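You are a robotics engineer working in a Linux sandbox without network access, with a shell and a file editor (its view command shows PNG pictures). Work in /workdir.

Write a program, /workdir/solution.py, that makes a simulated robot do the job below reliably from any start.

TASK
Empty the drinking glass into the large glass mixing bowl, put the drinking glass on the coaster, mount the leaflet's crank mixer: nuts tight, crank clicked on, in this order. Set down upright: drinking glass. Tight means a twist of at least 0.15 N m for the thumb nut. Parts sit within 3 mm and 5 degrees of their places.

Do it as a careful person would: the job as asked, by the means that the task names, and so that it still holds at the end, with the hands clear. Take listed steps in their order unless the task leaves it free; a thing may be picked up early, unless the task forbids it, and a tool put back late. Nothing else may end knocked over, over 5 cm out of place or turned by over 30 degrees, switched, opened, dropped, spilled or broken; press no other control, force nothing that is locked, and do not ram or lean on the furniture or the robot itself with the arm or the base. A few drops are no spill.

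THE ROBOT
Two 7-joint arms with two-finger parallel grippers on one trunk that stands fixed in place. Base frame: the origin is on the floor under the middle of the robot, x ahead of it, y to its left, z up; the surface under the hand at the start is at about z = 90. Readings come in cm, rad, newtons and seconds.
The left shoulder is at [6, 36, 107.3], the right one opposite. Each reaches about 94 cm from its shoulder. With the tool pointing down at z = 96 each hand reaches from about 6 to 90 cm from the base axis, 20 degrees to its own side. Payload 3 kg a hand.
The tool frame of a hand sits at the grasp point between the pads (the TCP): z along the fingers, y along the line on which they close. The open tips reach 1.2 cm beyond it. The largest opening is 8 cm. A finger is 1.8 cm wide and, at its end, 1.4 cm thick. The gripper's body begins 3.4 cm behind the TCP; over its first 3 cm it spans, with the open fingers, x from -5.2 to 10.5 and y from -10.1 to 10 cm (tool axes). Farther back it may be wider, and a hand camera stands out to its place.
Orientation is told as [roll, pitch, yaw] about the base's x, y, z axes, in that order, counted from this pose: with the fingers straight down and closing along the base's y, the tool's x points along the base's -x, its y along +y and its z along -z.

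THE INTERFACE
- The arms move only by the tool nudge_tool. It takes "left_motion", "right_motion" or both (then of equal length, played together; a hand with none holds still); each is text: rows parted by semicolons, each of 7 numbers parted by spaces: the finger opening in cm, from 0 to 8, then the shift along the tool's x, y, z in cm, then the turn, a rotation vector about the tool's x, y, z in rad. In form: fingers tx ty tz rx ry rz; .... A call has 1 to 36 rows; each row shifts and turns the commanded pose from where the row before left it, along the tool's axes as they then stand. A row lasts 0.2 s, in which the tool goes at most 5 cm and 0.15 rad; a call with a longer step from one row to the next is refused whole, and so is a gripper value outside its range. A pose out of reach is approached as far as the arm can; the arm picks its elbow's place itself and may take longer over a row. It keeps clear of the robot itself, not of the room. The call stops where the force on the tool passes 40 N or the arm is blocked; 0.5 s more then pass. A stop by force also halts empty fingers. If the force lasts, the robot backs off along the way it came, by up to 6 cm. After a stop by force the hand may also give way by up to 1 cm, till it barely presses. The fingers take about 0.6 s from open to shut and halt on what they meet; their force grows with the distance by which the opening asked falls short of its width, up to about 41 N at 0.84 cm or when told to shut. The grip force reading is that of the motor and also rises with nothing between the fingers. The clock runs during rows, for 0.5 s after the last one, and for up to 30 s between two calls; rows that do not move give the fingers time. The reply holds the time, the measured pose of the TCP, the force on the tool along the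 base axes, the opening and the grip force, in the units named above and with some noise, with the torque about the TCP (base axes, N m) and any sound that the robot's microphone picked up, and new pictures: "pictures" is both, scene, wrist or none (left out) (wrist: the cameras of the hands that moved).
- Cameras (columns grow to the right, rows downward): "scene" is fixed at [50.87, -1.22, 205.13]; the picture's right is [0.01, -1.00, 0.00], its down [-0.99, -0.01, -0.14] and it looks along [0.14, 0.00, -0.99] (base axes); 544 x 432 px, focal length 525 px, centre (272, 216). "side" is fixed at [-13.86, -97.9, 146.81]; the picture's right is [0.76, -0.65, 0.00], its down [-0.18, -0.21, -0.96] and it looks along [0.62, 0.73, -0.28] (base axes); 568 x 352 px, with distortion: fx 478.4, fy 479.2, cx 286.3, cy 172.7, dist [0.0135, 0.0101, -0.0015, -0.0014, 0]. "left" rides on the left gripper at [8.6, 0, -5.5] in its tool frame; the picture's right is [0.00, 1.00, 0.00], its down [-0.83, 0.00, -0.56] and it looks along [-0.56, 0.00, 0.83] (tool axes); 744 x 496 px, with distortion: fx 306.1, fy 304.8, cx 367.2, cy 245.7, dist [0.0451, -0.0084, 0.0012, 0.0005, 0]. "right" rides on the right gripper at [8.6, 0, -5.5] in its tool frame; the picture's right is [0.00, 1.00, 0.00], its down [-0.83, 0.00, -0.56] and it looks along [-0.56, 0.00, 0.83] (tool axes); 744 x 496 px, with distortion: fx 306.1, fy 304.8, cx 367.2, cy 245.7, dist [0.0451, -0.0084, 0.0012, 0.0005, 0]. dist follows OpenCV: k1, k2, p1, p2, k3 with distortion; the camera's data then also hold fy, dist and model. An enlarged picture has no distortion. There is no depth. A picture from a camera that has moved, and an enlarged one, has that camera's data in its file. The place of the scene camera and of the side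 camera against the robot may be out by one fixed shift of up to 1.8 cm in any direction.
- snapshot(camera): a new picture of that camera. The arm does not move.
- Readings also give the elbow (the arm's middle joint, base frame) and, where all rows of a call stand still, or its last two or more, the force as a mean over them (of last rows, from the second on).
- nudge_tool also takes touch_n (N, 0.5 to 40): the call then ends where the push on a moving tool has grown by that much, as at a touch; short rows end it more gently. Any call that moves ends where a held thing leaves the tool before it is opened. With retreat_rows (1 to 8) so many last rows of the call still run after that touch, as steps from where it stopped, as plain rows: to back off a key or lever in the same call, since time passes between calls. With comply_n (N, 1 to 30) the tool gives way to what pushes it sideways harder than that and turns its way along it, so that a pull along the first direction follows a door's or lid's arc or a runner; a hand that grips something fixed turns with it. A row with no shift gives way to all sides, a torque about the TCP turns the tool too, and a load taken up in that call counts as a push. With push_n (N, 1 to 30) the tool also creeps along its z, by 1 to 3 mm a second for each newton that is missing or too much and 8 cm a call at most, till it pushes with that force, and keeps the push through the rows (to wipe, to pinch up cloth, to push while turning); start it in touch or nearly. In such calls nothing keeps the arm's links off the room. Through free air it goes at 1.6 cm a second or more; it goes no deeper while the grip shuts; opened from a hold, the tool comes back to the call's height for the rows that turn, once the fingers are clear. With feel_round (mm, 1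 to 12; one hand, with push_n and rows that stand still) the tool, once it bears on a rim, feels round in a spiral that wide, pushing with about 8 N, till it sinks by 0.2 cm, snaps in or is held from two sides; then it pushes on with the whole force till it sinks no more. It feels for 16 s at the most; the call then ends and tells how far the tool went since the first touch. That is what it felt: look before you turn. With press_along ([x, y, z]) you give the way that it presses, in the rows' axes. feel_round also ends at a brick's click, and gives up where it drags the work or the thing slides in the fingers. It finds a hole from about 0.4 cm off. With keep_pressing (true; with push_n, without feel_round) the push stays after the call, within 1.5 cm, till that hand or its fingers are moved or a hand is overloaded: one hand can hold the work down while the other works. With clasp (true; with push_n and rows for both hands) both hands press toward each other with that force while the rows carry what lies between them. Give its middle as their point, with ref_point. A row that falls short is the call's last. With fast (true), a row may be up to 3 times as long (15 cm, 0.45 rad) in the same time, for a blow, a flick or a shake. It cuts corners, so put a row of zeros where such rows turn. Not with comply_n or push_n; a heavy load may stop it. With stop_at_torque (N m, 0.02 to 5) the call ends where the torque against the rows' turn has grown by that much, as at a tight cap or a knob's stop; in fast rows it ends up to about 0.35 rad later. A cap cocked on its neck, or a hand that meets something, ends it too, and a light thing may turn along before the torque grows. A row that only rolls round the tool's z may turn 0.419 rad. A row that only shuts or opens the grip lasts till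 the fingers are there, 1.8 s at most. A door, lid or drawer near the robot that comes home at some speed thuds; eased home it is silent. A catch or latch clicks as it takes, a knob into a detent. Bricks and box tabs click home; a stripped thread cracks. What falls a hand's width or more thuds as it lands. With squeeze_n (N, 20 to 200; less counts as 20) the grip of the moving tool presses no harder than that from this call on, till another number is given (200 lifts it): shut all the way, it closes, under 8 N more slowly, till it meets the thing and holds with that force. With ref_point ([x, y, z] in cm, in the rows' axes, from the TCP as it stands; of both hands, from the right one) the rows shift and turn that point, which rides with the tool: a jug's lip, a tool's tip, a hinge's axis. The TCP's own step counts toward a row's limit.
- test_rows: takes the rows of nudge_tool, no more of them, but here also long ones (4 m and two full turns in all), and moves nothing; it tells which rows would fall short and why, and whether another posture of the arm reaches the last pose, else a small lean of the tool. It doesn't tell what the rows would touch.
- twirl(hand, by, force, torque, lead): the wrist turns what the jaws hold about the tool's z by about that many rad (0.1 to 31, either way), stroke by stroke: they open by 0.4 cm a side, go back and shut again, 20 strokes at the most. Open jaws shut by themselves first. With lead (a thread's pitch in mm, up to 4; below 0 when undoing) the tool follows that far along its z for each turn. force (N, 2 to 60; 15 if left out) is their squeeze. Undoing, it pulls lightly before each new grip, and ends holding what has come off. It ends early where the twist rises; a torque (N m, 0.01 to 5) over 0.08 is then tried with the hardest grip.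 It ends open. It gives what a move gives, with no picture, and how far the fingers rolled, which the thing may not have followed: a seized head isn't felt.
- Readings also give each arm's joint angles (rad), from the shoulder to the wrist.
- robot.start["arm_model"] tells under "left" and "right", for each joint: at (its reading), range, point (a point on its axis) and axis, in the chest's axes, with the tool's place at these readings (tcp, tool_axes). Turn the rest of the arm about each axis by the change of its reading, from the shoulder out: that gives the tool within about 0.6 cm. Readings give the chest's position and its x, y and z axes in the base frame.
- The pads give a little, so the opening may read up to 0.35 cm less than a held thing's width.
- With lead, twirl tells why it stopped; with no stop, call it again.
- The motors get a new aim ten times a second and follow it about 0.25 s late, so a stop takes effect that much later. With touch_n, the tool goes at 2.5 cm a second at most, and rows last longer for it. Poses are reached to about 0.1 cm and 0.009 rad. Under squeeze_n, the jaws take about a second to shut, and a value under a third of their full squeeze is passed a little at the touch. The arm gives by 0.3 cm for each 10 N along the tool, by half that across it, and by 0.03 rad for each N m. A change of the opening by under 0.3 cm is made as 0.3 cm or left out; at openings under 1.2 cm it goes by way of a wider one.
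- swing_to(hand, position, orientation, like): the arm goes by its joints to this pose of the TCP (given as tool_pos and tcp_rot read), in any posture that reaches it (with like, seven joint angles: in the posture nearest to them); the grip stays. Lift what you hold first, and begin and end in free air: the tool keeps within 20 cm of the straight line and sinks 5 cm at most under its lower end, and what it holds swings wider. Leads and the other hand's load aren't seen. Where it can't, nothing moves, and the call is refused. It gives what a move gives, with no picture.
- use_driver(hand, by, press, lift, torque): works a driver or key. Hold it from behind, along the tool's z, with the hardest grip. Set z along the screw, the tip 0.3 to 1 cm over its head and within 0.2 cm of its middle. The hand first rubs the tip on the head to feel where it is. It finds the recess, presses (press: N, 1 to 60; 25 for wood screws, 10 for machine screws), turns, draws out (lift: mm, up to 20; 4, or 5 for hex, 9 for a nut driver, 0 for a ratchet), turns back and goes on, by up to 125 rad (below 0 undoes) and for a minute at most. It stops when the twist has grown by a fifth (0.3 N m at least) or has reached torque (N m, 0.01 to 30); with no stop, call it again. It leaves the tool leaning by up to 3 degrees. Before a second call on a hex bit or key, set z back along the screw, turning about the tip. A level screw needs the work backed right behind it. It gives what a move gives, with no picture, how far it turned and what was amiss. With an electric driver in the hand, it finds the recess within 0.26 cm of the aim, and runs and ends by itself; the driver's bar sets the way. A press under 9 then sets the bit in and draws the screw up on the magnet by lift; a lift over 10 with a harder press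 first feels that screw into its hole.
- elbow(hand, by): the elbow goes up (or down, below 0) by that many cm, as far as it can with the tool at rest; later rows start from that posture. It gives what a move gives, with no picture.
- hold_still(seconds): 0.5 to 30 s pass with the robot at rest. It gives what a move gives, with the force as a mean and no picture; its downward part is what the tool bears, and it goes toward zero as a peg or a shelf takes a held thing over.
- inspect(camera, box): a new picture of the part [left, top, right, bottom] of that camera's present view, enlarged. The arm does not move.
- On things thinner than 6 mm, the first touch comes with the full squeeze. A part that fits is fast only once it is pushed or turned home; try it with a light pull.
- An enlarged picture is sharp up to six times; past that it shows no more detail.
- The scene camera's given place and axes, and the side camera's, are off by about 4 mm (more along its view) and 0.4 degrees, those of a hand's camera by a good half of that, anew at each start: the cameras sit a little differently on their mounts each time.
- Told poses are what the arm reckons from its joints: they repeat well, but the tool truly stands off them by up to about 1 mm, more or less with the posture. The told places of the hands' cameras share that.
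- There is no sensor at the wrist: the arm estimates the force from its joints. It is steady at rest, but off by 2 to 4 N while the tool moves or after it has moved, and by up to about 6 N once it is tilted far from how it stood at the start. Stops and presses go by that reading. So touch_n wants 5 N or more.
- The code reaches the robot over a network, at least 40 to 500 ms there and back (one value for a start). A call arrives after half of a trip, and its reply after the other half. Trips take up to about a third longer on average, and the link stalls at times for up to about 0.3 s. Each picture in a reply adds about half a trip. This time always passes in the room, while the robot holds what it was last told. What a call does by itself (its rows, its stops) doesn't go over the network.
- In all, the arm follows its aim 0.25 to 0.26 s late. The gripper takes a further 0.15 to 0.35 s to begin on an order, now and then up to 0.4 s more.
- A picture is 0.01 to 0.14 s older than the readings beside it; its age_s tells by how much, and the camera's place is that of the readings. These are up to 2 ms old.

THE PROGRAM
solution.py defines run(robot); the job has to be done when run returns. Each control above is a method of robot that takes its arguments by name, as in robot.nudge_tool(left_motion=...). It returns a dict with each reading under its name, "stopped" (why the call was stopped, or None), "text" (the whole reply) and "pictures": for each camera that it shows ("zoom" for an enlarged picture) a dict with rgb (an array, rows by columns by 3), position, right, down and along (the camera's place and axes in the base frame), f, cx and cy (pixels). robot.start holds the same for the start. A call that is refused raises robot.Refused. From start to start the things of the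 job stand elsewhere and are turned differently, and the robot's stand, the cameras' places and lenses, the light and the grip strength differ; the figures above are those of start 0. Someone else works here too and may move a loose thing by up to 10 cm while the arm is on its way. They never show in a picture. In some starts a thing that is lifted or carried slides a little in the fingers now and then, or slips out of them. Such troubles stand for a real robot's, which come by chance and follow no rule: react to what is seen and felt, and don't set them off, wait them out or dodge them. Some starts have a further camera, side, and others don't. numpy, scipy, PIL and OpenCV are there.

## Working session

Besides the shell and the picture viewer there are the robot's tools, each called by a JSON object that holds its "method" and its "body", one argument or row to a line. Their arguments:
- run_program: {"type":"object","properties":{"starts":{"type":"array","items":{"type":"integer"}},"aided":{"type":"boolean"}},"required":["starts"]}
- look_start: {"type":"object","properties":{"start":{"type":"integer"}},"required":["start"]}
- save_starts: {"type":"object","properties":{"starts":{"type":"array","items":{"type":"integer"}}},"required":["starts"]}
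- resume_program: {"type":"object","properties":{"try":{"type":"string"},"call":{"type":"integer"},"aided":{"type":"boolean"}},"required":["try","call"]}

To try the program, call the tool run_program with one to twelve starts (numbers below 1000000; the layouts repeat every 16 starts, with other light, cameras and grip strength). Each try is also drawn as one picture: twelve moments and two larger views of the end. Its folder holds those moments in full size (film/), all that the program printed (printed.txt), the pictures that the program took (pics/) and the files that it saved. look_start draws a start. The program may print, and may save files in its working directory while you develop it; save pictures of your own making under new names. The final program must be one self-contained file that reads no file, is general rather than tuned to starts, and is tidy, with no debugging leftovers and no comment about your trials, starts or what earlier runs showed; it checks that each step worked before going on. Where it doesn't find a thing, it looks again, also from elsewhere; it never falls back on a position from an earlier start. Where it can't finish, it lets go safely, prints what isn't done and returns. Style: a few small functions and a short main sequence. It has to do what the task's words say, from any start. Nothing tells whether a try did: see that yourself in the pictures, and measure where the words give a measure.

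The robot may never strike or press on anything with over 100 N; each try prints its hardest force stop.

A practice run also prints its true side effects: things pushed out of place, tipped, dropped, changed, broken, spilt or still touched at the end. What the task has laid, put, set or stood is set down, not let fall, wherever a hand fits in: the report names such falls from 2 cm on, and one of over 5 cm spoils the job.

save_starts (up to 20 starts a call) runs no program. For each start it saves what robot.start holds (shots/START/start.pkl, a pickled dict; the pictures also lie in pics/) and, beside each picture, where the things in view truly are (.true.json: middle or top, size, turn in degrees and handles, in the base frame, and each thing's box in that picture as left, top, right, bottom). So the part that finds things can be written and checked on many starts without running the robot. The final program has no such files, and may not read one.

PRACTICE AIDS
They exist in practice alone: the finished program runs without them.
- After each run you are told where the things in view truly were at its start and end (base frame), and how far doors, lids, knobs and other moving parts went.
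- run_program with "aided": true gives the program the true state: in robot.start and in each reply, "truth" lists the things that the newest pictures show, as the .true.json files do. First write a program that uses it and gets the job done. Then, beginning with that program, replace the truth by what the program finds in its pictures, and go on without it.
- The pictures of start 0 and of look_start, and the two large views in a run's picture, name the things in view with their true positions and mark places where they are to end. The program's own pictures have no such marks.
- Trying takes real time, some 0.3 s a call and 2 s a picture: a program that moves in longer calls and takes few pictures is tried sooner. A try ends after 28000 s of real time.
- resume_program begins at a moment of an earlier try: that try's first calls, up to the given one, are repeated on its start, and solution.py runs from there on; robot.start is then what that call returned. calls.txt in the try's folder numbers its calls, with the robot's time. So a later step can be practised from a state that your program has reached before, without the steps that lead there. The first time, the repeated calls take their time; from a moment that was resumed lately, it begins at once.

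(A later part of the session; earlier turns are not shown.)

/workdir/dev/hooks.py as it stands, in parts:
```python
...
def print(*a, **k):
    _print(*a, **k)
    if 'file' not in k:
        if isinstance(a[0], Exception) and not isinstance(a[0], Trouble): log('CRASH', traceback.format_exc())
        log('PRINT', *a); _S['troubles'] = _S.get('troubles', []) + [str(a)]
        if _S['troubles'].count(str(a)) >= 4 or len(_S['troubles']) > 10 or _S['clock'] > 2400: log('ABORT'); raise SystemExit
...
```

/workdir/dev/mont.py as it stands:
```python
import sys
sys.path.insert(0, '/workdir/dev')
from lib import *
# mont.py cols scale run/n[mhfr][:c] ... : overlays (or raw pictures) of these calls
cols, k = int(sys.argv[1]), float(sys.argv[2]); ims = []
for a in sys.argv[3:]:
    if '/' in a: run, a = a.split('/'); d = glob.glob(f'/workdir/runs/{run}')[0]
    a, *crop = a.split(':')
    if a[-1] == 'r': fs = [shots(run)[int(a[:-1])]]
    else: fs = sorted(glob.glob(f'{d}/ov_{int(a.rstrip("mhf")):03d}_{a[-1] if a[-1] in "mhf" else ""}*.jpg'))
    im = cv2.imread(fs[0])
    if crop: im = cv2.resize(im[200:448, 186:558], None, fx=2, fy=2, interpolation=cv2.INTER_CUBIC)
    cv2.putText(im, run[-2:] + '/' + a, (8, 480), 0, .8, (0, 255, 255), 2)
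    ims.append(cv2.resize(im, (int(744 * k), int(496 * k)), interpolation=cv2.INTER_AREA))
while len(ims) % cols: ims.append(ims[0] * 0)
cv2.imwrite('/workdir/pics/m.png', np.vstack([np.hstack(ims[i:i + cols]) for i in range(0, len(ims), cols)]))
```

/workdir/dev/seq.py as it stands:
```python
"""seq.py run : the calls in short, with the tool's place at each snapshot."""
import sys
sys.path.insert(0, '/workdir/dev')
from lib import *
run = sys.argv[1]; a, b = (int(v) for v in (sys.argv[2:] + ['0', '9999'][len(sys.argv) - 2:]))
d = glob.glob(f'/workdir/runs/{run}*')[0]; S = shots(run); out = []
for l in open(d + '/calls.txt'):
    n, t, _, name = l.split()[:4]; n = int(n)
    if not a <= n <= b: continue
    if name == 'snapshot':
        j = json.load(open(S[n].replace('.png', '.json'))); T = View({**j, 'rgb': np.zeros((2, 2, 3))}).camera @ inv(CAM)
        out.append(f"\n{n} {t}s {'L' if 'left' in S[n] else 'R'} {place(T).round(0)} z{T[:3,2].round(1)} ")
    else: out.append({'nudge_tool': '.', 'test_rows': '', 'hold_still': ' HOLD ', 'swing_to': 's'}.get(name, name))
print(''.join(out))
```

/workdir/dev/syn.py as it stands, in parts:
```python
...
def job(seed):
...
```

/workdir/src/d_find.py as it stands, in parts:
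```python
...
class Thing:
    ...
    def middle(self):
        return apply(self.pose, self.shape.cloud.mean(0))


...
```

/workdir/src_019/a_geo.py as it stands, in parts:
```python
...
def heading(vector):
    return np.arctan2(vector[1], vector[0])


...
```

View /workdir/pics/m.png

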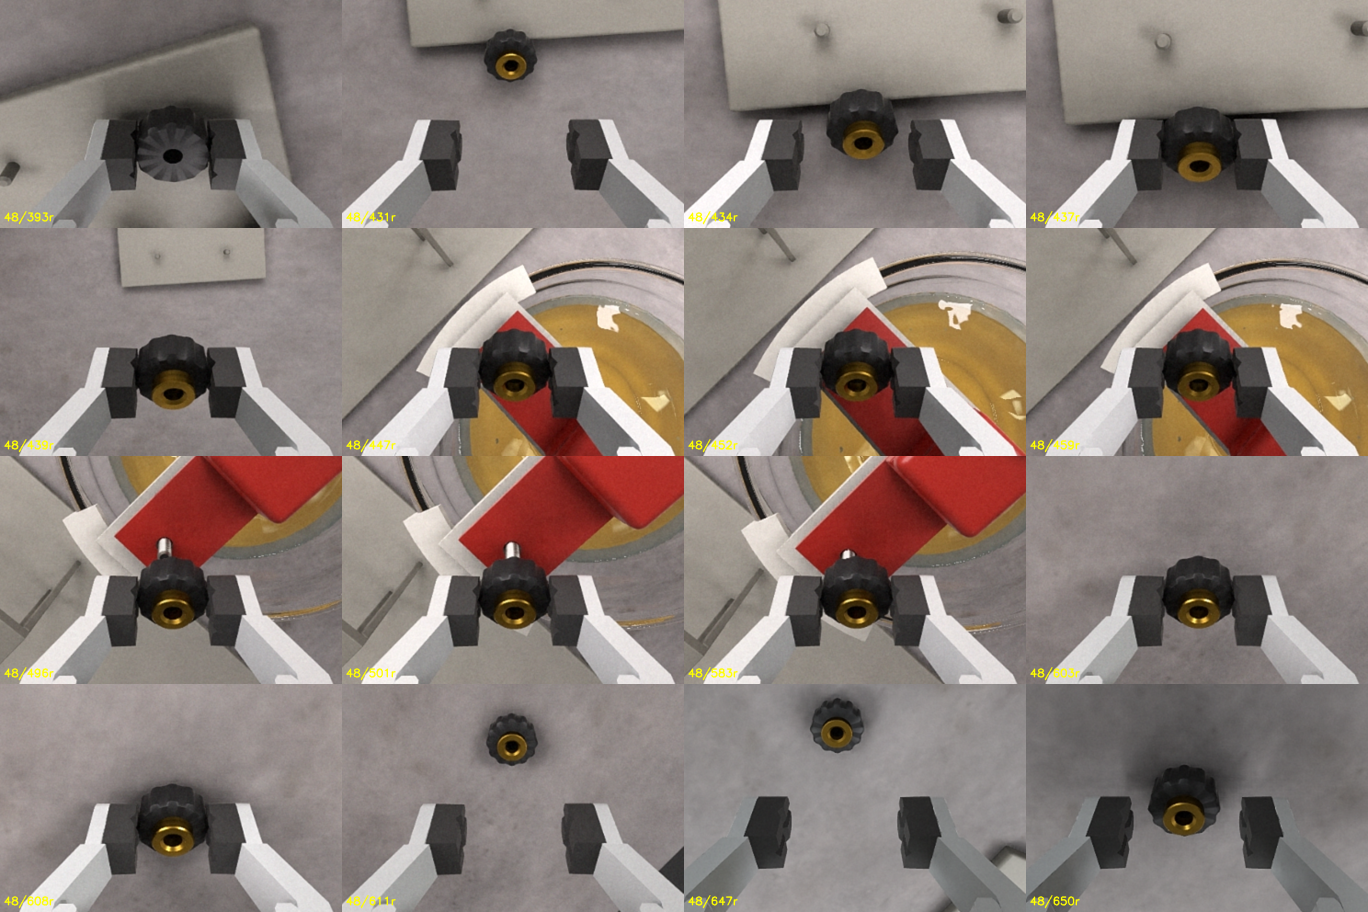

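```bash
cd /workdir; for r in 016_start2 021_start18 021_start25 021_start26 022_start16 022_start19 022_start26 024_start24 024_start27 027_start38; do echo "== $r"; grep -h -B2 "left the tool" runs/$r/log.txt | cut -c1-170 | head -7; done; cat dev/hooks.py
```

```text
== 016_start2
[106] PRINT there is no way to put the beater down
[106] RECOVER
[107]     nudge_tool left {} [44.01, 34.11, 128.01] F [0.4, 0.8, -1.0] op 0.44 ['heard: thud', 'stopped in row 17 (left hand): the held thing left the tool; the commanded
[107] TROUBLE in go the left arm fell short: stopped in row 17 (left hand): the held thing left the tool; the commanded pose is now the measured one [0.17, 0.2, 0.25, 0.2
[107] PRINT the left arm fell short: stopped in row 17 (left hand): the held thing left the tool; the commanded pose is now the measured one
== 021_start18
[141]   meas beater [0.35] n1 moved 0.28 at [82.09 21.22 91.89] yaw 169.2 tilt 91.1 ERR [ 0.09  0.82 -0.11] true yaw 93.0 tilt 93
[141]   closed 1.7 31.6
[142]     nudge_tool left {} [85.08, 24.55, 96.32] F [1.6, -0.2, 0.3] op 0.0 ['stopped in row 4 (left hand): the held thing left the tool; the commanded pose is now the m
[142] TROUBLE in go the left arm fell short: stopped in row 4 (left hand): the held thing left the tool; the commanded pose is now the measured one [0.35]
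[142] PRINT the left arm fell short: stopped in row 4 (left hand): the held thing left the tool; the commanded pose is now the measured one
--
[247]   meas gearbox [0.68] n1 moved 0.15 at [58.76 13.15 93.15] yaw 10.5 tilt 0.0 ERR [ 0.16 -0.15 -0.05] true yaw -169.0 tilt 0
== 021_start25
[148]   meas beater [0.62] n1 moved 0.10 at [77.72 29.75 92.03] yaw -160.1 tilt 92.3 ERR [ 0.02  0.15 -0.07] true yaw 110.0 tilt 92
[148]   closed 3.57 37.2
[149]     nudge_tool left {} [82.08, 33.96, 99.94] F [-0.1, 1.3, 0.1] op 0.0 ['stopped in row 6 (left hand): the held thing left the tool; the commanded pose is now the m
[149] TROUBLE in go the left arm fell short: stopped in row 6 (left hand): the held thing left the tool; the commanded pose is now the measured one [0.62]
[149] PRINT the left arm fell short: stopped in row 6 (left hand): the held thing left the tool; the commanded pose is now the measured one
== 021_start26
[80]   meas bridge [0.86] n1 moved 0.06 at [64.01 36.53 93.3 ] yaw -0.1 tilt 0.0 ERR [ 0.01  0.03 -0.  ] true yaw 0.0 tilt 0
[80]   closed 4.78 39.5
[81]     nudge_tool left {} [64.0, 36.44, 105.38] F [-0.4, 0.7, 0.2] op 0.0 ['stopped in row 6 (left hand): the held thing left the tool; the commanded pose is now the me
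[81] TROUBLE in go the left arm fell short: stopped in row 6 (left hand): the held thing left the tool; the commanded pose is now the measured one [0.86]
[81] PRINT the left arm fell short: stopped in row 6 (left hand): the held thing left the tool; the commanded pose is now the measured one
== 022_start16
[169]   meas beater [0.57, 0.57, 0.48, 0.57, 0.57, 0.35, 0.33, 0.34, 0.32] n1 moved 0.31 at [74.04  9.07 91.91] yaw 159.1 tilt 80.3 ERR [ 0.04  0.17 -0.09] true yaw 98.0 
[169]   closed 3.5 29.7
[170]     nudge_tool left {} [69.36, 13.46, 100.88] F [0.8, 0.8, 2.2] op 0.0 ['stopped in row 6 (left hand): the held thing left the tool; the commanded pose is now the m
[170] TROUBLE in go the left arm fell short: stopped in row 6 (left hand): the held thing left the tool; the commanded pose is now the measured one [0.57, 0.57, 0.48, 0.5
[170] PRINT the left arm fell short: stopped in row 6 (left hand): the held thing left the tool; the commanded pose is now the measured one
== 022_start19
[208]   meas beater [0.23, 0.28, 0.32, 0.31, 0.25, 0.25, 0.25, 0.28, 0.24] n1 moved 0.68 at [60.78  1.78 91.52] yaw -70.8 tilt 85.6 ERR [ 0.28  0.28 -0.08] true yaw 19.0 
[208]   closed 1.7 33.2
[209]     nudge_tool right {} [61.07, -1.76, 110.24] F [2.6, -1.5, -1.7] op 0.0 ['heard: thud', 'stopped in row 8 (right hand): the held thing left the tool; the commande
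[209] TROUBLE in go the right arm fell short: stopped in row 8 (right hand): the held thing left the tool; the commanded pose is now the measured one [0.23, 0.28, 0.32, 0
[209] PRINT the right arm fell short: stopped in row 8 (right hand): the held thing left the tool; the commanded pose is now the measured one
--
[314]   meas gearbox [0.63] n1 moved 0.06 at [65.94 26.07 93.15] yaw 0.0 tilt 0.0 ERR [ 0.04  0.07 -0.05] true yaw 0.0 tilt 0
== 022_start26
[173] PRINT the beater has slipped in the hand
[173] LETGO
[176]     nudge_tool right {} [40.21, 4.69, 108.44] F [4.2, 1.2, -2.1] op 0.0 ['stopped in row 1 (right hand): the held thing left the tool; the commanded pose is now the
[176] TROUBLE in go the right arm fell short: stopped in row 1 (right hand): the held thing left the tool; the commanded pose is now the measured one [0.13, 0.14, 0.16, 0
[176] PRINT the right arm fell short: stopped in row 1 (right hand): the held thing left the tool; the commanded pose is now the measured one
--
[374]   closed 1.26 38.8
== 024_start24
[532]   meas crank [0.69] n1 moved 0.04 at [39.27  7.87 92.27] yaw 179.5 tilt 0.5 ERR [ 0.07  0.07 -0.03] true yaw 180.0 tilt 0
[532]   closed 2.15 28.8
[533]     nudge_tool left {} [42.06, 7.91, 98.5] F [2.0, 0.6, -2.9] op 0.0 ['stopped in row 5 (left hand): the held thing left the tool; the commanded pose is now the mea
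[533] TROUBLE in go the left arm fell short: stopped in row 5 (left hand): the held thing left the tool; the commanded pose is now the measured one [0.69]
[533] PRINT the left arm fell short: stopped in row 5 (left hand): the held thing left the tool; the commanded pose is now the measured one
== 024_start27
[564]   meas crank [0.65] n1 moved 0.10 at [42.74 15.31 91.2 ] yaw 6.6 tilt 82.3 ERR [ 0.04  0.21 -0.  ] true yaw 7.0 tilt 82
[564]   closed 2.28 37.5
[565]     nudge_tool left {} [45.48, 14.05, 100.29] F [-0.8, 0.9, -0.3] op 0.0 ['stopped in row 5 (left hand): the held thing left the tool; the commanded pose is now the
[565] TROUBLE in go the left arm fell short: stopped in row 5 (left hand): the held thing left the tool; the commanded pose is now the measured one [0.65]
[565] PRINT the left arm fell short: stopped in row 5 (left hand): the held thing left the tool; the commanded pose is now the measured one
== 027_start38
[230]   closed 4.05 38.2
[232]   held gearbox [0.63, 0.63, 0.63] 0.63 slid 0.02 w 4.05 at [ 56.3   15.41 108.54] yaw -0.5 tilt 0.0 ERR [0.   0.01 0.04] true yaw 0.0 tilt 0
[234]     nudge_tool left {} [60.51, 8.94, 108.24] F [0.1, -0.3, 3.4] op 2.9 ['heard: thud', 'stopped in row 6 (left hand): the held thing left the tool; the commanded po
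[234] TROUBLE in go the left arm fell short: stopped in row 6 (left hand): the held thing left the tool; the commanded pose is now the measured one [0.63, 0.63, 0.63]
[234] PRINT the left arm fell short: stopped in row 6 (left hand): the held thing left the tool; the commanded pose is now the measured one


# ================================================================ development hooks
import base64, pickle, time, traceback
np.set_printoptions(precision=2, suppress=True, linewidth=200)
_log = open('log.txt', 'w')
_S = dict(calls=0, truth=[], clock=0, pic=0, t0=time.time())
def log(*a):
    print(f"[{_S['calls']}]", *a, file=_log, flush=True)
class Proxy:
    def __init__(s, r): s.r, s.start, s.Refused = r, r.start, r.Refused
    def __getattr__(s, name):
        def call(**k):
            rep = getattr(s.r, name)(**k); _S['calls'] += 1
            if isinstance(rep, dict):
                if name == 'snapshot': _S['truth'] = rep.get('truth') or []; _S['pic'] = _S['calls']
                _S['clock'] = rep.get('clock', _S['clock'])
                extra = [l.replace('the force on the tool changed by as much as was asked', 'TOUCH')[:100] for l in rep.get('text', '').split('\n') if l.startswith(('stopped', 'heard', 'fingers rolled')) or 'short' in l]
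                if name == 'test_rows':
                    if extra: log('    test', rep['text'][:150])
                    return rep
                if name == 'swing_to': log('    swing', k['hand'])
                if 'stop_at_torque' in k: extra.append(rep[('left' if 'left_motion' in k else 'right') + '_moment'])
                side = k.get('hand') or ('left' if 'left_motion' in k else 'right')
                if name == 'twirl' or extra or 'push_n' in k or (_VERBOSE and name == 'nudge_tool'):
                    log('   ', name, side, {a: b for a, b in k.items() if a in ('touch_n', 'push_n')}, rep.get(side + '_tool_pos'), 'F', rep.get(side + '_ft_force'), 'op', rep.get(side + '_opening'), extra)
            return rep
        return call
_NAMES = {'bowl': ['large glass mixing bowl'], 'bridge': ['mixer bridge'], 'glass': ['drinking glass'], 'nut': ['thumb nut']}
_MID = {'glass': (0, 0, 5.4), 'bowl': (0, 0, 5.15), 'coaster': (0, 0, .3), 'bridge': (0, 0, .3), 'beater': (0, 0, -3.8), 'gearbox': (0, 0, 2.35), 'nut': (0, 0, .8), 'crank': (2.85, 0, 2.3)}
def _err(th):
    if th.kind not in _MID: return ''
    c = apply(th.pose, _MID[th.kind])
    T = [t for t in _S['truth'] if t['name'] in _NAMES.get(th.kind, [th.kind]) and 'centre' in t]
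    tilt = np.degrees(np.arccos(min(1, th.pose[2, 2])))
    txt = f"at {c} yaw {np.degrees(heading(th.pose[:3, 0])):.1f} tilt {tilt:.1f}"
    if T:
        t = min(T, key=lambda t: norm(c - t['centre'])); txt += f" ERR {c - t['centre']} true yaw {t.get('yaw')} tilt {t.get('tilt')}"
    return txt
def _overlay(view, th, tag):
    im = (np.exp(view.image) - 16).clip(0, 255).astype(np.uint8)[:, :, ::-1].copy()
    m = match_edges(th.shape, th.pose, view, .06)
    for u, r in zip(view.project(m[:, :3]), m):
        ok = r[7] * np.exp(-.5 * (r[6] / .08) ** 2) > .4
        cv2.circle(im, tuple((u * 16).astype(int)), 18, (0, 255, 0) if ok else (255, 0, 255), -1, cv2.LINE_AA, 4)
    cv2.putText(im, f"{_S['pic']} {tag} {th.kind}", (8, 24), 0, .8, (0, 255, 255), 2)
    cv2.imwrite(f"ov_{_S['pic']:03d}_{tag}_{th.kind.replace(' ', '')}.jpg", im)
_refit = Thing.refit
def _refit2(s, views, *a, **k):
    r = _refit(s, views, *a, **k); _S['refits'] = _S.get('refits', [])[-3:] + [r[0]]; _S['scores'] = _S.get('scores', []) + [round(float(r[1]), 2)]; _S['views'] = views; _S['tried'] = Thing(s.kind, r[0]); return r
Thing.refit = _refit2
def _wrap(cls, name, before=None, after=None):
    f = getattr(cls, name)
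    def g(s, *a, **k):
        if before: before(s, *a)
        try: r = f(s, *a, **k)
        except Trouble as e:
            if not getattr(e, 'seen', 0):
                e.seen = 1; log('TROUBLE in', name, e, _S.get('scores'))
                if name in ('look', 'measure'): _overlay(_S['views'][-1], _S['tried'], 'fail')
            raise
        if after: after(s, r, *a)
        return r
    setattr(cls, name, g)
def _clear(*a): _S['scores'] = []
_stroke = stroke
def stroke(arm, *a):
    r = _stroke(arm, *a); log('   stroke', a, r, 'q7 %.2f' % arm.joints[6]); return r
_screw = screw
def screw(cell):
    try: _screw(cell)
    finally: log('  nuts', [(round(n.at[2] - cell.all('gearbox')[0].at[2], 2), n.tight) for n in cell.all('nut')], [t['centre'] for t in _S['truth'] if 'nut' in t['name']])
def _probe(arm, tag, n):
    wound = arm.spare_roll()[0]; arm.roll(wound + 0.5); m = lambda: arm.reply[arm.side + '_moment'][2]
    arm.send(np.zeros((3, 6))); out = [m()]; arm.set_fingers(0); arm.send(np.zeros((3, 6))); out.append(m()); q = arm.joints[6]
    for _ in range(n):
        arm.send([(0, 0, 0, 0, 0, 0.03)] + [(0,) * 6] * 2); out.append((round(abs(arm.joints[6] - q), 3).item(), m()))
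        if abs(m() - out[1]) > 0.9: break
    f = arm.reply[arm.side + '_finger_force']; arm.set_fingers(arm.grasp.opening); arm.send(np.zeros((3, 6))); log('   PROBE', tag, arm.side, 'grip', f, out, m())
    arm.roll(arm.spare_roll()[0] - wound)
_run_down = run_down
def run_down(arm, nut, gearbox):
    first = _S['downs'] = _S.get('downs', 0) + 1
    if first == 1 and _PROBE: _probe(arm, 'loose', 6)
    r = _run_down(arm, nut, gearbox); log('   ran down', r)
    if first == 1 and _PROBE: _probe(arm, 'tight', 14)
    return r
_PROBE = False
_centre = centre
def centre(cell, kind):
    try: _centre(cell, kind)
    finally:
        T = {t['name']: np.array(t['centre']) for t in _S['truth'] if 'centre' in t}
        log('  centred', kind, 'est', (cell.all('gearbox')[0].at - cell.all('bowl')[0].at)[:2], 'true', [(T[n] - T['large glass mixing bowl'])[:2] for n in ('gearbox', 'mixer bridge') if n in T and 'large glass mixing bowl' in T])
STEPS[:] = [(s[0], centre, *s[2:]) if s[1] is _centre else s for s in STEPS]
STEPS[:] = [(s[0], screw) if s[1] is _screw else s for s in STEPS]
def _after_look(c, r, arm):
    if arm.held:
        log('  held', arm.held.kind, _S['scores'][:3], max(_S['scores']), 'slid %.2f' % arm.held.distance(arm.pose @ _S['grip']), 'w', arm.width, _err(arm.held)); _overlay(_S['views'][-1], arm.held, 'held')
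def _before_look(c, arm): _clear(); _S['grip'] = arm.grip
_wrap(Cell, 'look', _before_look, _after_look)
_wrap(Cell, 'measure', _clear, lambda c, r, th, views, *a: (log('  meas', th.kind, _S['scores'], f'n{len(views)} moved {r:.2f}', _err(th)), _overlay(views[-1], th, 'meas')))
_wrap(Cell, 'survey', None, lambda c, r, *a: log('survey', ' '.join(f'{t.kind}:{t.score:.2f}@{t.at[:2].round(0)}' for t in c.things)))
def _tdesc(T): return f"{place(T)} lean {np.degrees(np.arccos(-T[2,2])):.0f} yaw {np.degrees(heading(-T[:3,0])):.0f}"
_wrap(Cell, 'approach', lambda c, room, part, p: log('approach', part.kind, p.arm.side, 'w', p.grasp.width, 'use', p.grasp.use, _tdesc(p.entry[-1]), p.push), lambda c, r, room, part, p: log('  at', _tdesc(p.arm.pose), 'q', p.arm.joints))
_wrap(Cell, 'close', None, lambda c, r, arm, part: log('  closed', arm.width, arm.reply[arm.side + '_finger_force']))
_wrap(Cell, 'take')
_wrap(Cell, 'lower', lambda c, arm, seat, pose, *a: log('lower', arm.held.kind, 'on', 'table' if seat.base is c.table else seat.base.kind, _tdesc(seat.base.pose @ pose @ inv(arm.grip))),
      lambda c, r, arm, seat, pose, *a: log('  lowered', r, 'off', arm.held.at - place(seat.base.pose @ pose), 'dist %.2f' % arm.held.distance(seat.base.pose @ pose), 'q', arm.joints))
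_wrap(Cell, 'put', None, lambda c, r, *a: log('put done'))
_wrap(Arm, 'drag', None, lambda a, r, m, *_: log('  dragged', m, r, 'w', a.width, a.reply[a.side + '_ft_force']))
def _dump(cell, k):
    ix = lambda t: cell.things.index(t) if t in cell.things else None
    st = dict(step=k, calls=_S['calls'], things=[{**t.__dict__, 'shape': None, 'base': ix(t.base)} for t in cell.things],
              cell={a: None if a == 'planned' else b for a, b in cell.__dict__.items() if a not in ('robot', 'arms', 'things', 'table')},
              arms=[{**a.__dict__, 'robot': None, 'reply': None, 'held': ix(a.held), 'grasp': a.grasp and tuple(a.grasp)} for a in cell.arms])
    pickle.dump(st, open(f'state_{k:02d}.pkl', 'wb'))
def _restore(robot, st):
    cell = Cell.__new__(Cell); cell.__dict__.update(st['cell']); cell.robot = robot; cell.table = Thing('coaster', shift(z=TABLE))
    cell.things = [Thing(d['kind'], d['pose']) for d in st['things']]
    for t, d in zip(cell.things, st['things']): t.__dict__.update({**d, 'shape': t.shape, 'base': None if d['base'] is None else cell.things[d['base']]})
    cell.arms = []
    for d in st['arms']:
        a = Arm.__new__(Arm); a.__dict__.update(d); a.robot = robot; a.held = None if d['held'] is None else cell.things[d['held']]; a.grasp = d['grasp'] and Grasp(*d['grasp']); cell.arms.append(a)
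    _S['calls'] = st['calls']
    return cell
_attempt = attempt
_wrap(Cell, 'let_go', lambda c: log('LETGO'))
_wrap(Cell, 'put_aside', lambda *a: log('ASIDE'))
_wrap(Cell, 'release', lambda c, arm, part: arm.held and arm.glass_slipped and log('WEDGED'))
_wrap(Cell, 'set_down', lambda *a: log('SETDOWN'))
_wrap(Cell, 'plan', lambda *a: _S.update(tp=time.process_time()), lambda *a: log('planned in %.0f s' % (time.process_time() - _S['tp'])))
_wrap(Arm, 'go')
_print = print
def print(*a, **k):
    _print(*a, **k)
    if 'file' not in k:
        if isinstance(a[0], Exception) and not isinstance(a[0], Trouble): log('CRASH', traceback.format_exc())
        log('PRINT', *a); _S['troubles'] = _S.get('troubles', []) + [str(a)]
        if _S['troubles'].count(str(a)) >= 4 or len(_S['troubles']) > 10 or _S['clock'] > 2400: log('ABORT'); raise SystemExit
def attempt(cell, step, *details):
    k = _S['step'] = _S.get('step', -1) + 1
    try: _dump(cell, k)
    except Exception as e: log('no dump', e)
    log('==== step', k, step.__name__, *details, 'clock', _S['clock'], 'real %.0f' % (time.time() - _S['t0']))
    if k >= _LAST: raise SystemExit
    return _attempt(cell, step, *details)
_run = run
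def run(robot):
    robot = Proxy(robot)
    try:
        if _RESUME:
            st = pickle.loads(base64.b64decode(_RESUME)); cell = _restore(robot, st); _S['step'] = st['step'] - 1
            del STEPS[:st['step']]; Cell.__new__ = lambda *a: cell; Cell.__init__ = lambda *a: None
            _run(robot)
        else: _run(robot)
    except SystemExit: pass
    except Exception: log(traceback.format_exc()); _print(traceback.format_exc()[-150:])
    log('end clock', _S['clock'], 'real %.0f' % (time.time() - _S['t0']))
```

```bash
cd /workdir; python dev/seq.py 028_start50 130 330 | grep -v "12[248]\.\]" | cut -c1-66 | paste - - - ; echo; python dev/seq.py 028_start50 595 660 | grep -v "12[248]\.\]" | cut -c1-66 | paste - - -; echo;  python dev/seq.py 028_start46 380 470 | grep -v "12[248]\.\]" | cut -c1-66 | paste - - -; echo; python dev/seq.py 028_start52 300 560 | grep -v "12[248]\.\]" | cut -c1-66 | paste - - -
```

```text
..	135 262.6s L [85. 23. 99.] z[ 0.  -0.4 -0.9] ..	138 268.6s L [85. 22. 95.] z[-0.  -0.4 -0.9] .. HOLD ....
206 373.9s L [85. 22. 97.] z[-0.  -0.3 -0.9] ..	209 379.2s L [85. 21. 93.] z[-0.  -0.3 -0.9] ..	212 383.0s L [85. 20. 93.] z[-0.  -0.3 -0.9] .
214 385.7s L [ 81.  21. 109.] z[-0.  -0.3 -0.9] ..	219 392.4s L [ 47. -16.  95.] z[ 0.1 -0.3 -0.9] ....	224 400.6s L [ 47. -16.  93.] z[ 0.1 -0.3 -0.9] ..
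227 403.8s L [ 46. -14.  97.] z[ 0.1 -0.3 -0.9]  HOLD ..	263 467.8s R [ 50. -21.  97.] z[-0.4  0.  -0.9] ..	266 473.7s R [ 48. -21.  93.] z[-0.3  0.1 -0.9] ..
269 476.9s R [ 48. -21.  92.] z[-0.4  0.1 -0.9] .	271 479.6s R [ 48. -21. 108.] z[-0.4  0.1 -0.9] . HOLD ..	311 541.4s R [ 51. -18.  97.] z[ 0.3 -0.  -0.9] ..
314 546.9s R [ 52. -18.  93.] z[ 0.3 -0.1 -0.9] ..	317 550.2s R [ 53. -18.  92.] z[ 0.3 -0.1 -0.9] .	319 552.9s R [ 52. -18. 108.] z[ 0.3 -0.1 -0.9] ..
323 562.8s R [ 70.  -7. 114.] z[ 0.9  0.  -0.4] .....	329 572.2s R [ 70.  -7. 106.] z[ 0.9  0.  -0.4] .	

..	597 1058.5s R [ 59. -32.  97.] z[ 0.  -0.2 -1. ] ..	600 1064.4s R [ 59. -33.  93.] z[ 0.  -0.2 -1. ] ..
603 1069.0s R [ 59. -33.  92.] z[ 0.1 -0.2 -1. ] .	605 1072.6s R [ 59. -33. 111.] z[ 0.1 -0.2 -1. ] .. HOLD ...	645 1135.3s R [48. -1. 96.] z[-0. -0. -1.] ..
648 1141.2s R [49. -1. 92.] z[-0.  0. -1.] ..	651 1144.4s R [49. -1. 91.] z[-0.  0. -1.] .	653 1147.3s R [ 48.  -1. 110.] z[-0.  0. -1.] ..
657 1153.6s R [ 67.  -5. 109.] z[-0. -0. -1.] .	659 1159.4s R [ 74.  -5. 109.] z[-0. -0. -1.] .	

	380 651.3s R [35. -8. 93.] z[-0.2 -0.  -1. ] ....	385 658.8s R [35. -8. 91.] z[-0.2 -0.  -1. ] ..
388 662.1s R [36. -8. 96.] z[-0.2 -0.  -1. ] ...	394 673.9s L [35. -8. 96.] z[-0. -0. -1.] ..	397 679.3s L [35. -8. 92.] z[ 0. -0. -1.] ..
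400 682.4s L [35. -8. 91.] z[ 0. -0. -1.] .	402 685.3s L [ 35.  -8. 110.] z[ 0.  0. -1.] ..	406 690.0s L [ 65.  17. 107.] z[-0. -0. -1.] .
408 691.5s L [ 65.  10. 107.] z[ 0.  0. -1.] .	410 693.8s L [ 65.  13. 107.] z[ 0. -0. -1.] ....	415 703.2s L [ 65.  13. 104.] z[ 0. -0. -1.] ..
418 706.4s L [ 65.  13. 110.] z[ 0. -0. -1.] ...	424 715.8s R [ 65.  -5. 106.] z[ 0.   0.4 -0.9] ..	427 721.9s R [ 65.  -3. 102.] z[ 0.   0.4 -0.9] ..
430 726.6s R [ 65.  -3. 102.] z[ 0.   0.4 -0.9] ..	434 732.8s L [ 65.  13. 109.] z[-0. -0. -1.] ..	437 738.7s L [ 65.  13. 105.] z[ 0.  0. -1.] .....................

.	301 502.7s L [ 70.   7. 105.] z[ 0.  0. -1.] ..	304 505.9s L [ 69.  10. 107.] z[ 0.  0. -1.] .
306 507.5s L [ 72.   4. 107.] z[ 0.  0. -1.] .	308 509.6s L [ 70.   7. 107.] z[ 0.  0. -1.] ....	313 516.8s L [ 70.   7. 106.] z[ 0.  0. -1.] ..
316 519.3s L [ 69.  10. 107.] z[ 0.  0. -1.] .	318 520.9s L [ 72.   4. 107.] z[ 0.  0. -1.] .	320 522.3s L [ 70.   7. 107.] z[ 0.  0. -1.] ....
325 529.1s L [ 70.   7. 105.] z[ 0.  0. -1.] ..	328 532.4s L [ 69.  10. 107.] z[ 0.  0. -1.] .	330 534.8s L [ 72.   4. 107.] z[ 0.  0. -1.] .
332 536.2s L [ 70.   7. 107.] z[ 0.  0. -1.] ....	337 542.9s L [ 70.   7. 106.] z[ 0.  0. -1.] ..	340 545.3s L [ 69.  10. 107.] z[ 0.  0. -1.] .
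342 546.9s L [ 72.   4. 107.] z[ 0.  0. -1.] .	344 548.3s L [ 70.   7. 107.] z[ 0.  0. -1.] ....	349 555.6s L [ 71.   7. 105.] z[ 0.  0. -1.] ...
355 562.3s L [39. -0. 93.] z[-0.2  0.  -1. ] ....	360 570.0s L [39. -0. 92.] z[-0.2  0.  -1. ] ..	363 573.2s L [40. -0. 97.] z[-0.2  0.  -1. ]  HOLD ..
397 616.5s L [39. -0. 97.] z[-0. -0. -1.] ..	400 621.8s L [39. -0. 92.] z[-0.  0. -1.] ..	403 624.7s L [39. -0. 91.] z[ 0.  0. -1.] .
405 629.4s L [ 39.  -0. 110.] z[ 0.  0. -1.] ..	409 634.9s L [ 70.  10. 107.] z[ 0.  0. -1.] .	411 636.5s L [ 70.   4. 107.] z[-0. -0. -1.] .
413 638.1s L [ 70.   7. 107.] z[ 0. -0. -1.] ....	418 646.6s L [ 70.   7. 105.] z[ 0. -0. -1.] ..	421 649.7s L [ 70.   7. 110.] z[ 0. -0. -1.] ..
425 655.3s L [ 70.  25. 106.] z[ 0.  -0.4 -0.9] ..	428 661.3s L [ 70.  23. 102.] z[ 0.  -0.4 -0.9] ..	431 665.7s L [ 70.  23. 102.] z[ 0.  -0.4 -0.9] ..
435 674.6s R [ 70.   7. 109.] z[-0. -0. -1.] ..	438 680.2s R [ 70.   7. 106.] z[ 0.  0. -1.] .....................	486 783.5s R [ 70.   7. 104.] z[ 0.  0. -1.] ..
489 786.4s R [ 70.   7. 109.] z[ 0.  0. -1.] ......	499 807.1s L [54. -5. 97.] z[-0.  0. -1.] ..	502 812.6s L [54. -5. 93.] z[ 0. -0. -1.] ..
505 815.9s L [54. -5. 92.] z[ 0. -0. -1.] .	507 818.7s L [ 54.  -5. 110.] z[ 0. -0. -1.] ..	511 823.5s L [ 69.  27. 107.] z[-0. -0. -1.] .
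513 825.1s L [ 71.  20. 107.] z[ 0.  0. -1.] .	515 827.2s L [ 70.  23. 107.] z[ 0.  0. -1.] ....	520 835.6s L [ 70.  23. 105.] z[ 0.  0. -1.] ..
523 838.7s L [ 70.  23. 110.] z[ 0.  0. -1.] ..s..	531 851.9s R [ 70.   6. 106.] z[-0.   0.4 -0.9] ..	534 857.6s R [ 70.   8. 102.] z[-0.   0.4 -0.9] ..
537 861.7s R [ 70.   8. 102.] z[-0.   0.4 -0.9] ..	541 867.9s L [ 69.  23. 109.] z[-0.  0. -1.] ..	544 874.4s L [ 70.  23. 105.] z[ 0. -0. -1.] ................
```

```bash
cd /workdir; python dev/seq.py 028_start52 255 302 | grep -v "12[248]\.\]" | cut -c1-66 | paste - - -;  python dev/seq.py 028_start46 225 380 | grep -v "12[248]\.\]" | cut -c1-66 | paste - - - | tail -8
```

```text
.	256 454.2s L [ 69.  10. 107.] z[-0. -0. -1.] .	258 455.8s L [ 72.   4. 107.] z[ 0.  0. -1.] .
260 457.3s L [ 70.   7. 106.] z[ 0. -0. -1.] ....	265 464.1s L [ 70.   7. 105.] z[ 0.  0. -1.] ..	268 466.6s L [ 69.  10. 107.] z[ 0.  0. -1.] .
270 468.2s L [ 72.   4. 106.] z[ 0.  0. -1.] .	272 470.4s L [ 70.   7. 107.] z[ 0.  0. -1.] ....	277 477.9s L [ 71.   7. 106.] z[ 0.  0. -1.] ..
280 480.4s L [ 69.  10. 107.] z[ 0.  0. -1.] .	282 482.2s L [ 72.   4. 107.] z[ 0.  0. -1.] .	284 483.6s L [ 70.   7. 107.] z[ 0.  0. -1.] ....
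289 490.4s L [ 70.   7. 106.] z[ 0.  0. -1.] ..	292 492.9s L [ 69.  10. 107.] z[ 0.  0. -1.] .	294 494.4s L [ 72.   4. 107.] z[ 0.  0. -1.] .
296 495.9s L [ 70.   7. 107.] z[ 0.  0. -1.] ....	301 502.7s L [ 70.   7. 105.] z[ 0.  0. -1.] .	
..	228 401.5s L [ 65.  15. 106.] z[-0.  -0.4 -0.9] ..	231 407.5s L [ 65.  13. 102.] z[-0.  -0.4 -0.9] ..
234 412.5s L [ 65.  13. 102.] z[-0.  -0.4 -0.9] ..	238 419.6s R [ 65.  -3. 110.] z[ 0.  0. -1.] ..	241 425.3s R [ 65.  -3. 105.] z[-0. -0. -1.] .....................
289 523.7s R [ 65.  -3. 104.] z[ 0.  0. -1.] ..	292 526.7s R [ 65.  -3. 109.] z[ 0.  0. -1.] ......	302 544.7s R [ 50. -18.  97.] z[-0. -0. -1.] ..
305 550.0s R [ 50. -18.  93.] z[ 0. -0. -1.] ..	308 553.2s R [ 50. -18.  92.] z[-0. -0. -1.] .	310 558.1s R [ 50. -18. 110.] z[ 0. -0. -1.] ...... HOLD ...
353 630.5s R [ 35. -20.  96.] z[ 0. -0. -1.] ..	356 635.8s R [ 35. -20.  92.] z[ 0. -0. -1.] ..	359 638.8s R [ 35. -20.  91.] z[-0. -0. -1.] .
361 643.6s R [ 35. -20. 110.] z[-0. -0. -1.] ..	380 651.3s R [35. -8. 93.] z[-0.2 -0.  -1. ] 	
```

```bash
cd /workdir; python dev/seq.py 028_start52 205 256 | grep -v "12[248]\.\]" | cut -c1-66 | paste - - -; python dev/mont.py 4 0.46 028_start46/302r:c 305r:c 308r:c 310r:c 353r:c 359r:c 361r:c 385r:c 028_start52/260r:c 265r:c 277r:c 289r:c 349r:c 360r:c 413r:c 418r:c
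```

```text
	205 369.8s L [60. 36. 94.] z[-0.  0. -1.] ..	208 373.9s L [60. 36. 93.] z[-0.  0. -1.] .
210 376.6s L [ 60.  36. 108.] z[-0.  0. -1.] ..	214 382.4s L [ 74.  15. 107.] z[ 0. -0. -1.] .	216 390.8s L [ 67.  15. 107.] z[ 0.  0. -1.] .
218 393.0s L [ 70.  15. 107.] z[ 0.  0. -1.] ....	223 403.3s L [ 70.  15. 104.] z[ 0.  0. -1.] ..	226 411.0s L [ 70.  15. 109.] z[ 0.  0. -1.] ...
232 423.7s L [ 55. -12.  97.] z[-0. -0. -1.] ..	235 429.0s L [ 55. -12.  93.] z[ 0.  0. -1.] ..	238 432.2s L [ 55. -12.  92.] z[ 0. -0. -1.] .
240 435.0s L [ 55. -12. 110.] z[ 0. -0. -1.] ..	244 440.0s L [ 69.  10. 107.] z[ 0. -0. -1.] .	246 442.3s L [ 71.   4. 107.] z[ 0. -0. -1.] .
248 443.6s L [ 70.   7. 107.] z[-0. -0. -1.] ....	253 451.6s L [ 70.   7. 105.] z[ 0. -0. -1.] ..	256 454.2s L [ 69.  10. 107.] z[-0. -0. -1.] 
```

View /workdir/pics/m.png

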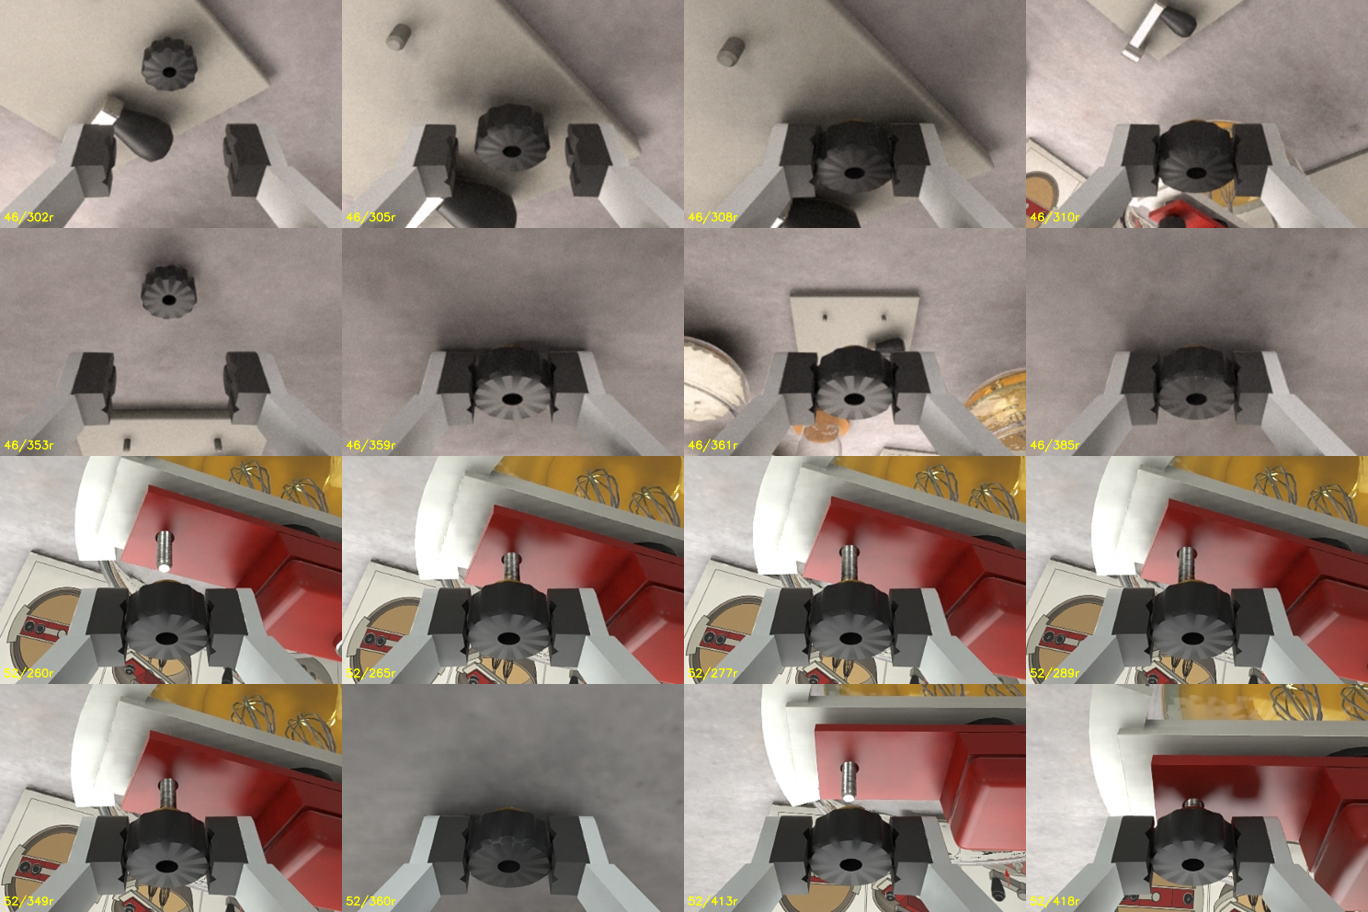

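```bash
cd /workdir/dev; pkill -f syn.py; cat pl1.py | head -60; grep FAIL /tmp/syn1.txt | sed 's/\(\[[^]]*\]\) .*FAIL/\1 FAIL/' | awk '{printf "%s(%d) ", $1, $1%16} END {print ""}'; awk '{print $NF}' /tmp/syn1.txt | sort -n | tail -3
```

```text
from lib import *
class Fake:
    def __init__(s, n): s.start = pickle.load(open(f'/workdir/shots/{n}/start.pkl', 'rb'))
    def test_rows(s, **k): return {'text': ''}
def parked(n):
    arms = [Arm(Fake(n), side) for side in ('left', 'right')]
    for a in arms:
        for P in between(a.pose, a.park, 5, .2): a.joints = a.solve(P, a.joints)
        a.pose = a.park
    return arms
def scene(n):
    th = [Thing(*t) for t in pickle.load(open(f'/workdir/dev/things{n}.pkl', 'rb'))]
    for t in th: t.settle(th)
    f = f'/workdir/dev/clutter{n}.pkl'
    if not os.path.exists(f): pickle.dump(find_clutter(dataset(n)[0], th), open(f, 'wb'))
    return th, *pickle.load(open(f, 'rb'))
def gd(room, part, r):
    if not r: return 'NONE'
    g = r.grasp; T = part.pose @ g.pose
    return f"{r.arm.side[0]} w{g.width} c{g.cost:.1f} t{np.degrees(np.arccos(-T[2,2])):.0f} y{np.degrees(heading(-T[:3,0])):.0f} g{room.hand_gap(T, g.opening):.1f}"
12(12) 16(0) 19(3) 32(0) 35(3) 48(0) 51(3) 52(4) 57(9) 65(1) 68(4) 71(7) 76(12) 78(14) 80(0) 83(3) 84(4) 96(0) 99(3) 100(4) 106(10) 108(12) 115(3) 
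421s
435s
496s
```

```bash
cd /workdir/dev; cat > /tmp/d1.py <<'EOF'
import sys; sys.path.insert(0, '/workdir/dev')
from syn import *
def show(c):
    print('  ', '; '.join(f"{t.kind[:6]} {t.middle[:2].round(0)}{'' if t.kind in ('bowl','glass','coaster') else ' y%.0f t%.0f' % (np.degrees(heading(t.pose[:3,0])), np.degrees(np.arccos(min(1,t.pose[2,2]))))}" for t in c.things if t.kind not in ('leaflet', 'side bowl', 'coaster', 'glass')))
for s in eval(sys.argv[1]): show(job(s))
EOF
OMP_NUM_THREADS=1 python /tmp/d1.py "[12,52,65,71,76,78,32]" | cut -c1-420; tail -n +98 /tmp/syn1.txt | grep FAIL | cut -c1-200
```

```text
12 gl [no hand can get at the bridge] [no hand can get at the bridge] [no hand can get at the bridge] FAIL set the bridge on the bowl 1s
   bowl [53.  3.]; mixer  [65. 30.] y0 t0; crank  [ 52. -19.] y0 t0; bridge [70. 36.] y11 t0; gearbo [56. 23.] y19 t0; beater [64. 17.] y67 t85; beater [75.  2.] y-34 t85; nut [ 49. -16.] y0 t0; nut [ 48. -24.] y1 t0; crank [ 58. -22.] y141 t82
52 gl br be be ge nu [the right arm fell short: out of reach] [the right arm fell short: out of reach] [the right arm fell short: out of reach] FAIL tighten it 12s
   bowl [70. 15.]; mixer  [71. 39.] y-1 t0; crank  [58. -8.] y9 t0; bridge [70. 15.] y-90 t0; gearbo [70. 15.] y-90 t0; nut [70.  7.] y-0 t0; nut [ 55. -12.] y0 t0; crank [60. -8.] y95 t82; beater [70. 13.] y-0 t0; beater [70. 17.] y-0 t0
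65 gl br be* be be* be ge nu [no hand can get at the gearbox] [no hand can get at the gearbox] [no hand can get at the gearbox] FAIL tighten it 6s
   bowl [56. 14.]; mixer  [65. 40.] y0 t0; crank  [53. -9.] y3 t0; bridge [56. 14.] y-8 t0; gearbo [56. 14.] y-8 t0; nut [48. 16.] y-8 t0; nut [ 51. -11.] y-0 t0; crank [54. -6.] y-62 t82; beater [58. 14.] y-113 t0; beater [54. 15.] y97 t0
71 gl br be be* be ge nu nu [no hand can get at the gearbox] [no hand can get at the gearbox] [no hand can get at the gearbox] FAIL tighten it 3s
   bowl [62. -5.]; mixer  [65. 20.] y-0 t0; crank  [ 52. -29.] y9 t0; bridge [62. -5.] y23 t0; gearbo [63. -5.] y23 t0; beater [64. -5.] y-7 t0; nut [70. -2.] y23 t0; nut [55. -9.] y8 t0; crank [ 53. -23.] y117 t82; beater [61. -6.] y68 t0
76 gl br be be* be ge nu nu [there is no way to carry the nut on] [no hand can get at the nut] [no hand can get at the nut] [no hand can get at the nut] FAIL put the second nut on 6s
   bowl [65.  5.]; mixer  [65. 30.] y0 t0; crank  [ 52. -19.] y0 t0; bridge [65.  5.] y90 t0; gearbo [65.  5.] y-90 t0; beater [65.  3.] y135 t0; beater [65.  7.] y0 t0; nut [65. -3.] y-90 t0; nut [ 35. -20.] y1 t0; crank [ 54. -18.] y-160 t82
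78 gl br be [no hand can get at the beater] be* be ge nu nu [there is no way to carry the nut on] [no hand can get at the nut] [no hand can get at the nut] [no hand can get at the nut] FAIL put the second nut on 6s
   bowl [65.  5.]; mixer  [65. 30.] y-0 t0; crank  [ 53. -19.] y0 t0; bridge [65.  5.] y-90 t0; gearbo [65.  5.] y-90 t0; beater [65.  7.] y0 t0; beater [65.  3.] y0 t0; nut [65. -3.] y-90 t0; nut [ 35. -20.] y-1 t0; crank [ 56. -15.] y-34 t82
32 gl br be [no hand can get at the beater] [no hand can get at the beater] [no hand can get at the beater] FAIL hang the second beater 3s
   bowl [67. -6.]; mixer  [75. 20.] y-0 t0; crank  [ 63. -29.] y3 t0; bridge [67. -6.] y26 t0; gearbo [61. 17.] y169 t0; crank [ 66. -24.] y-2 t82; nut [ 59. -26.] y-1 t0; nut [ 61. -31.] y-0 t0; beater [89.  5.] y18 t85; beater [69. -5.] y-79 t0
106 gl br [no hand can get at the beater] be* be [no hand can get at the beater] [no hand can get at the beater] [no hand can get at the beater] FAIL hang the second beater 20s
108 gl br be* be [no hand can get at the beater] be* be ge nu nu [there is no way to carry the nut on] [no hand can get at the nut] [no hand can get at the nut] [no hand can get at the nut] FAIL put t
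115 gl [no hand can get at the bridge] [no hand can get at the bridge] [no hand can get at the bridge] FAIL set the bridge on the bowl 2s
```

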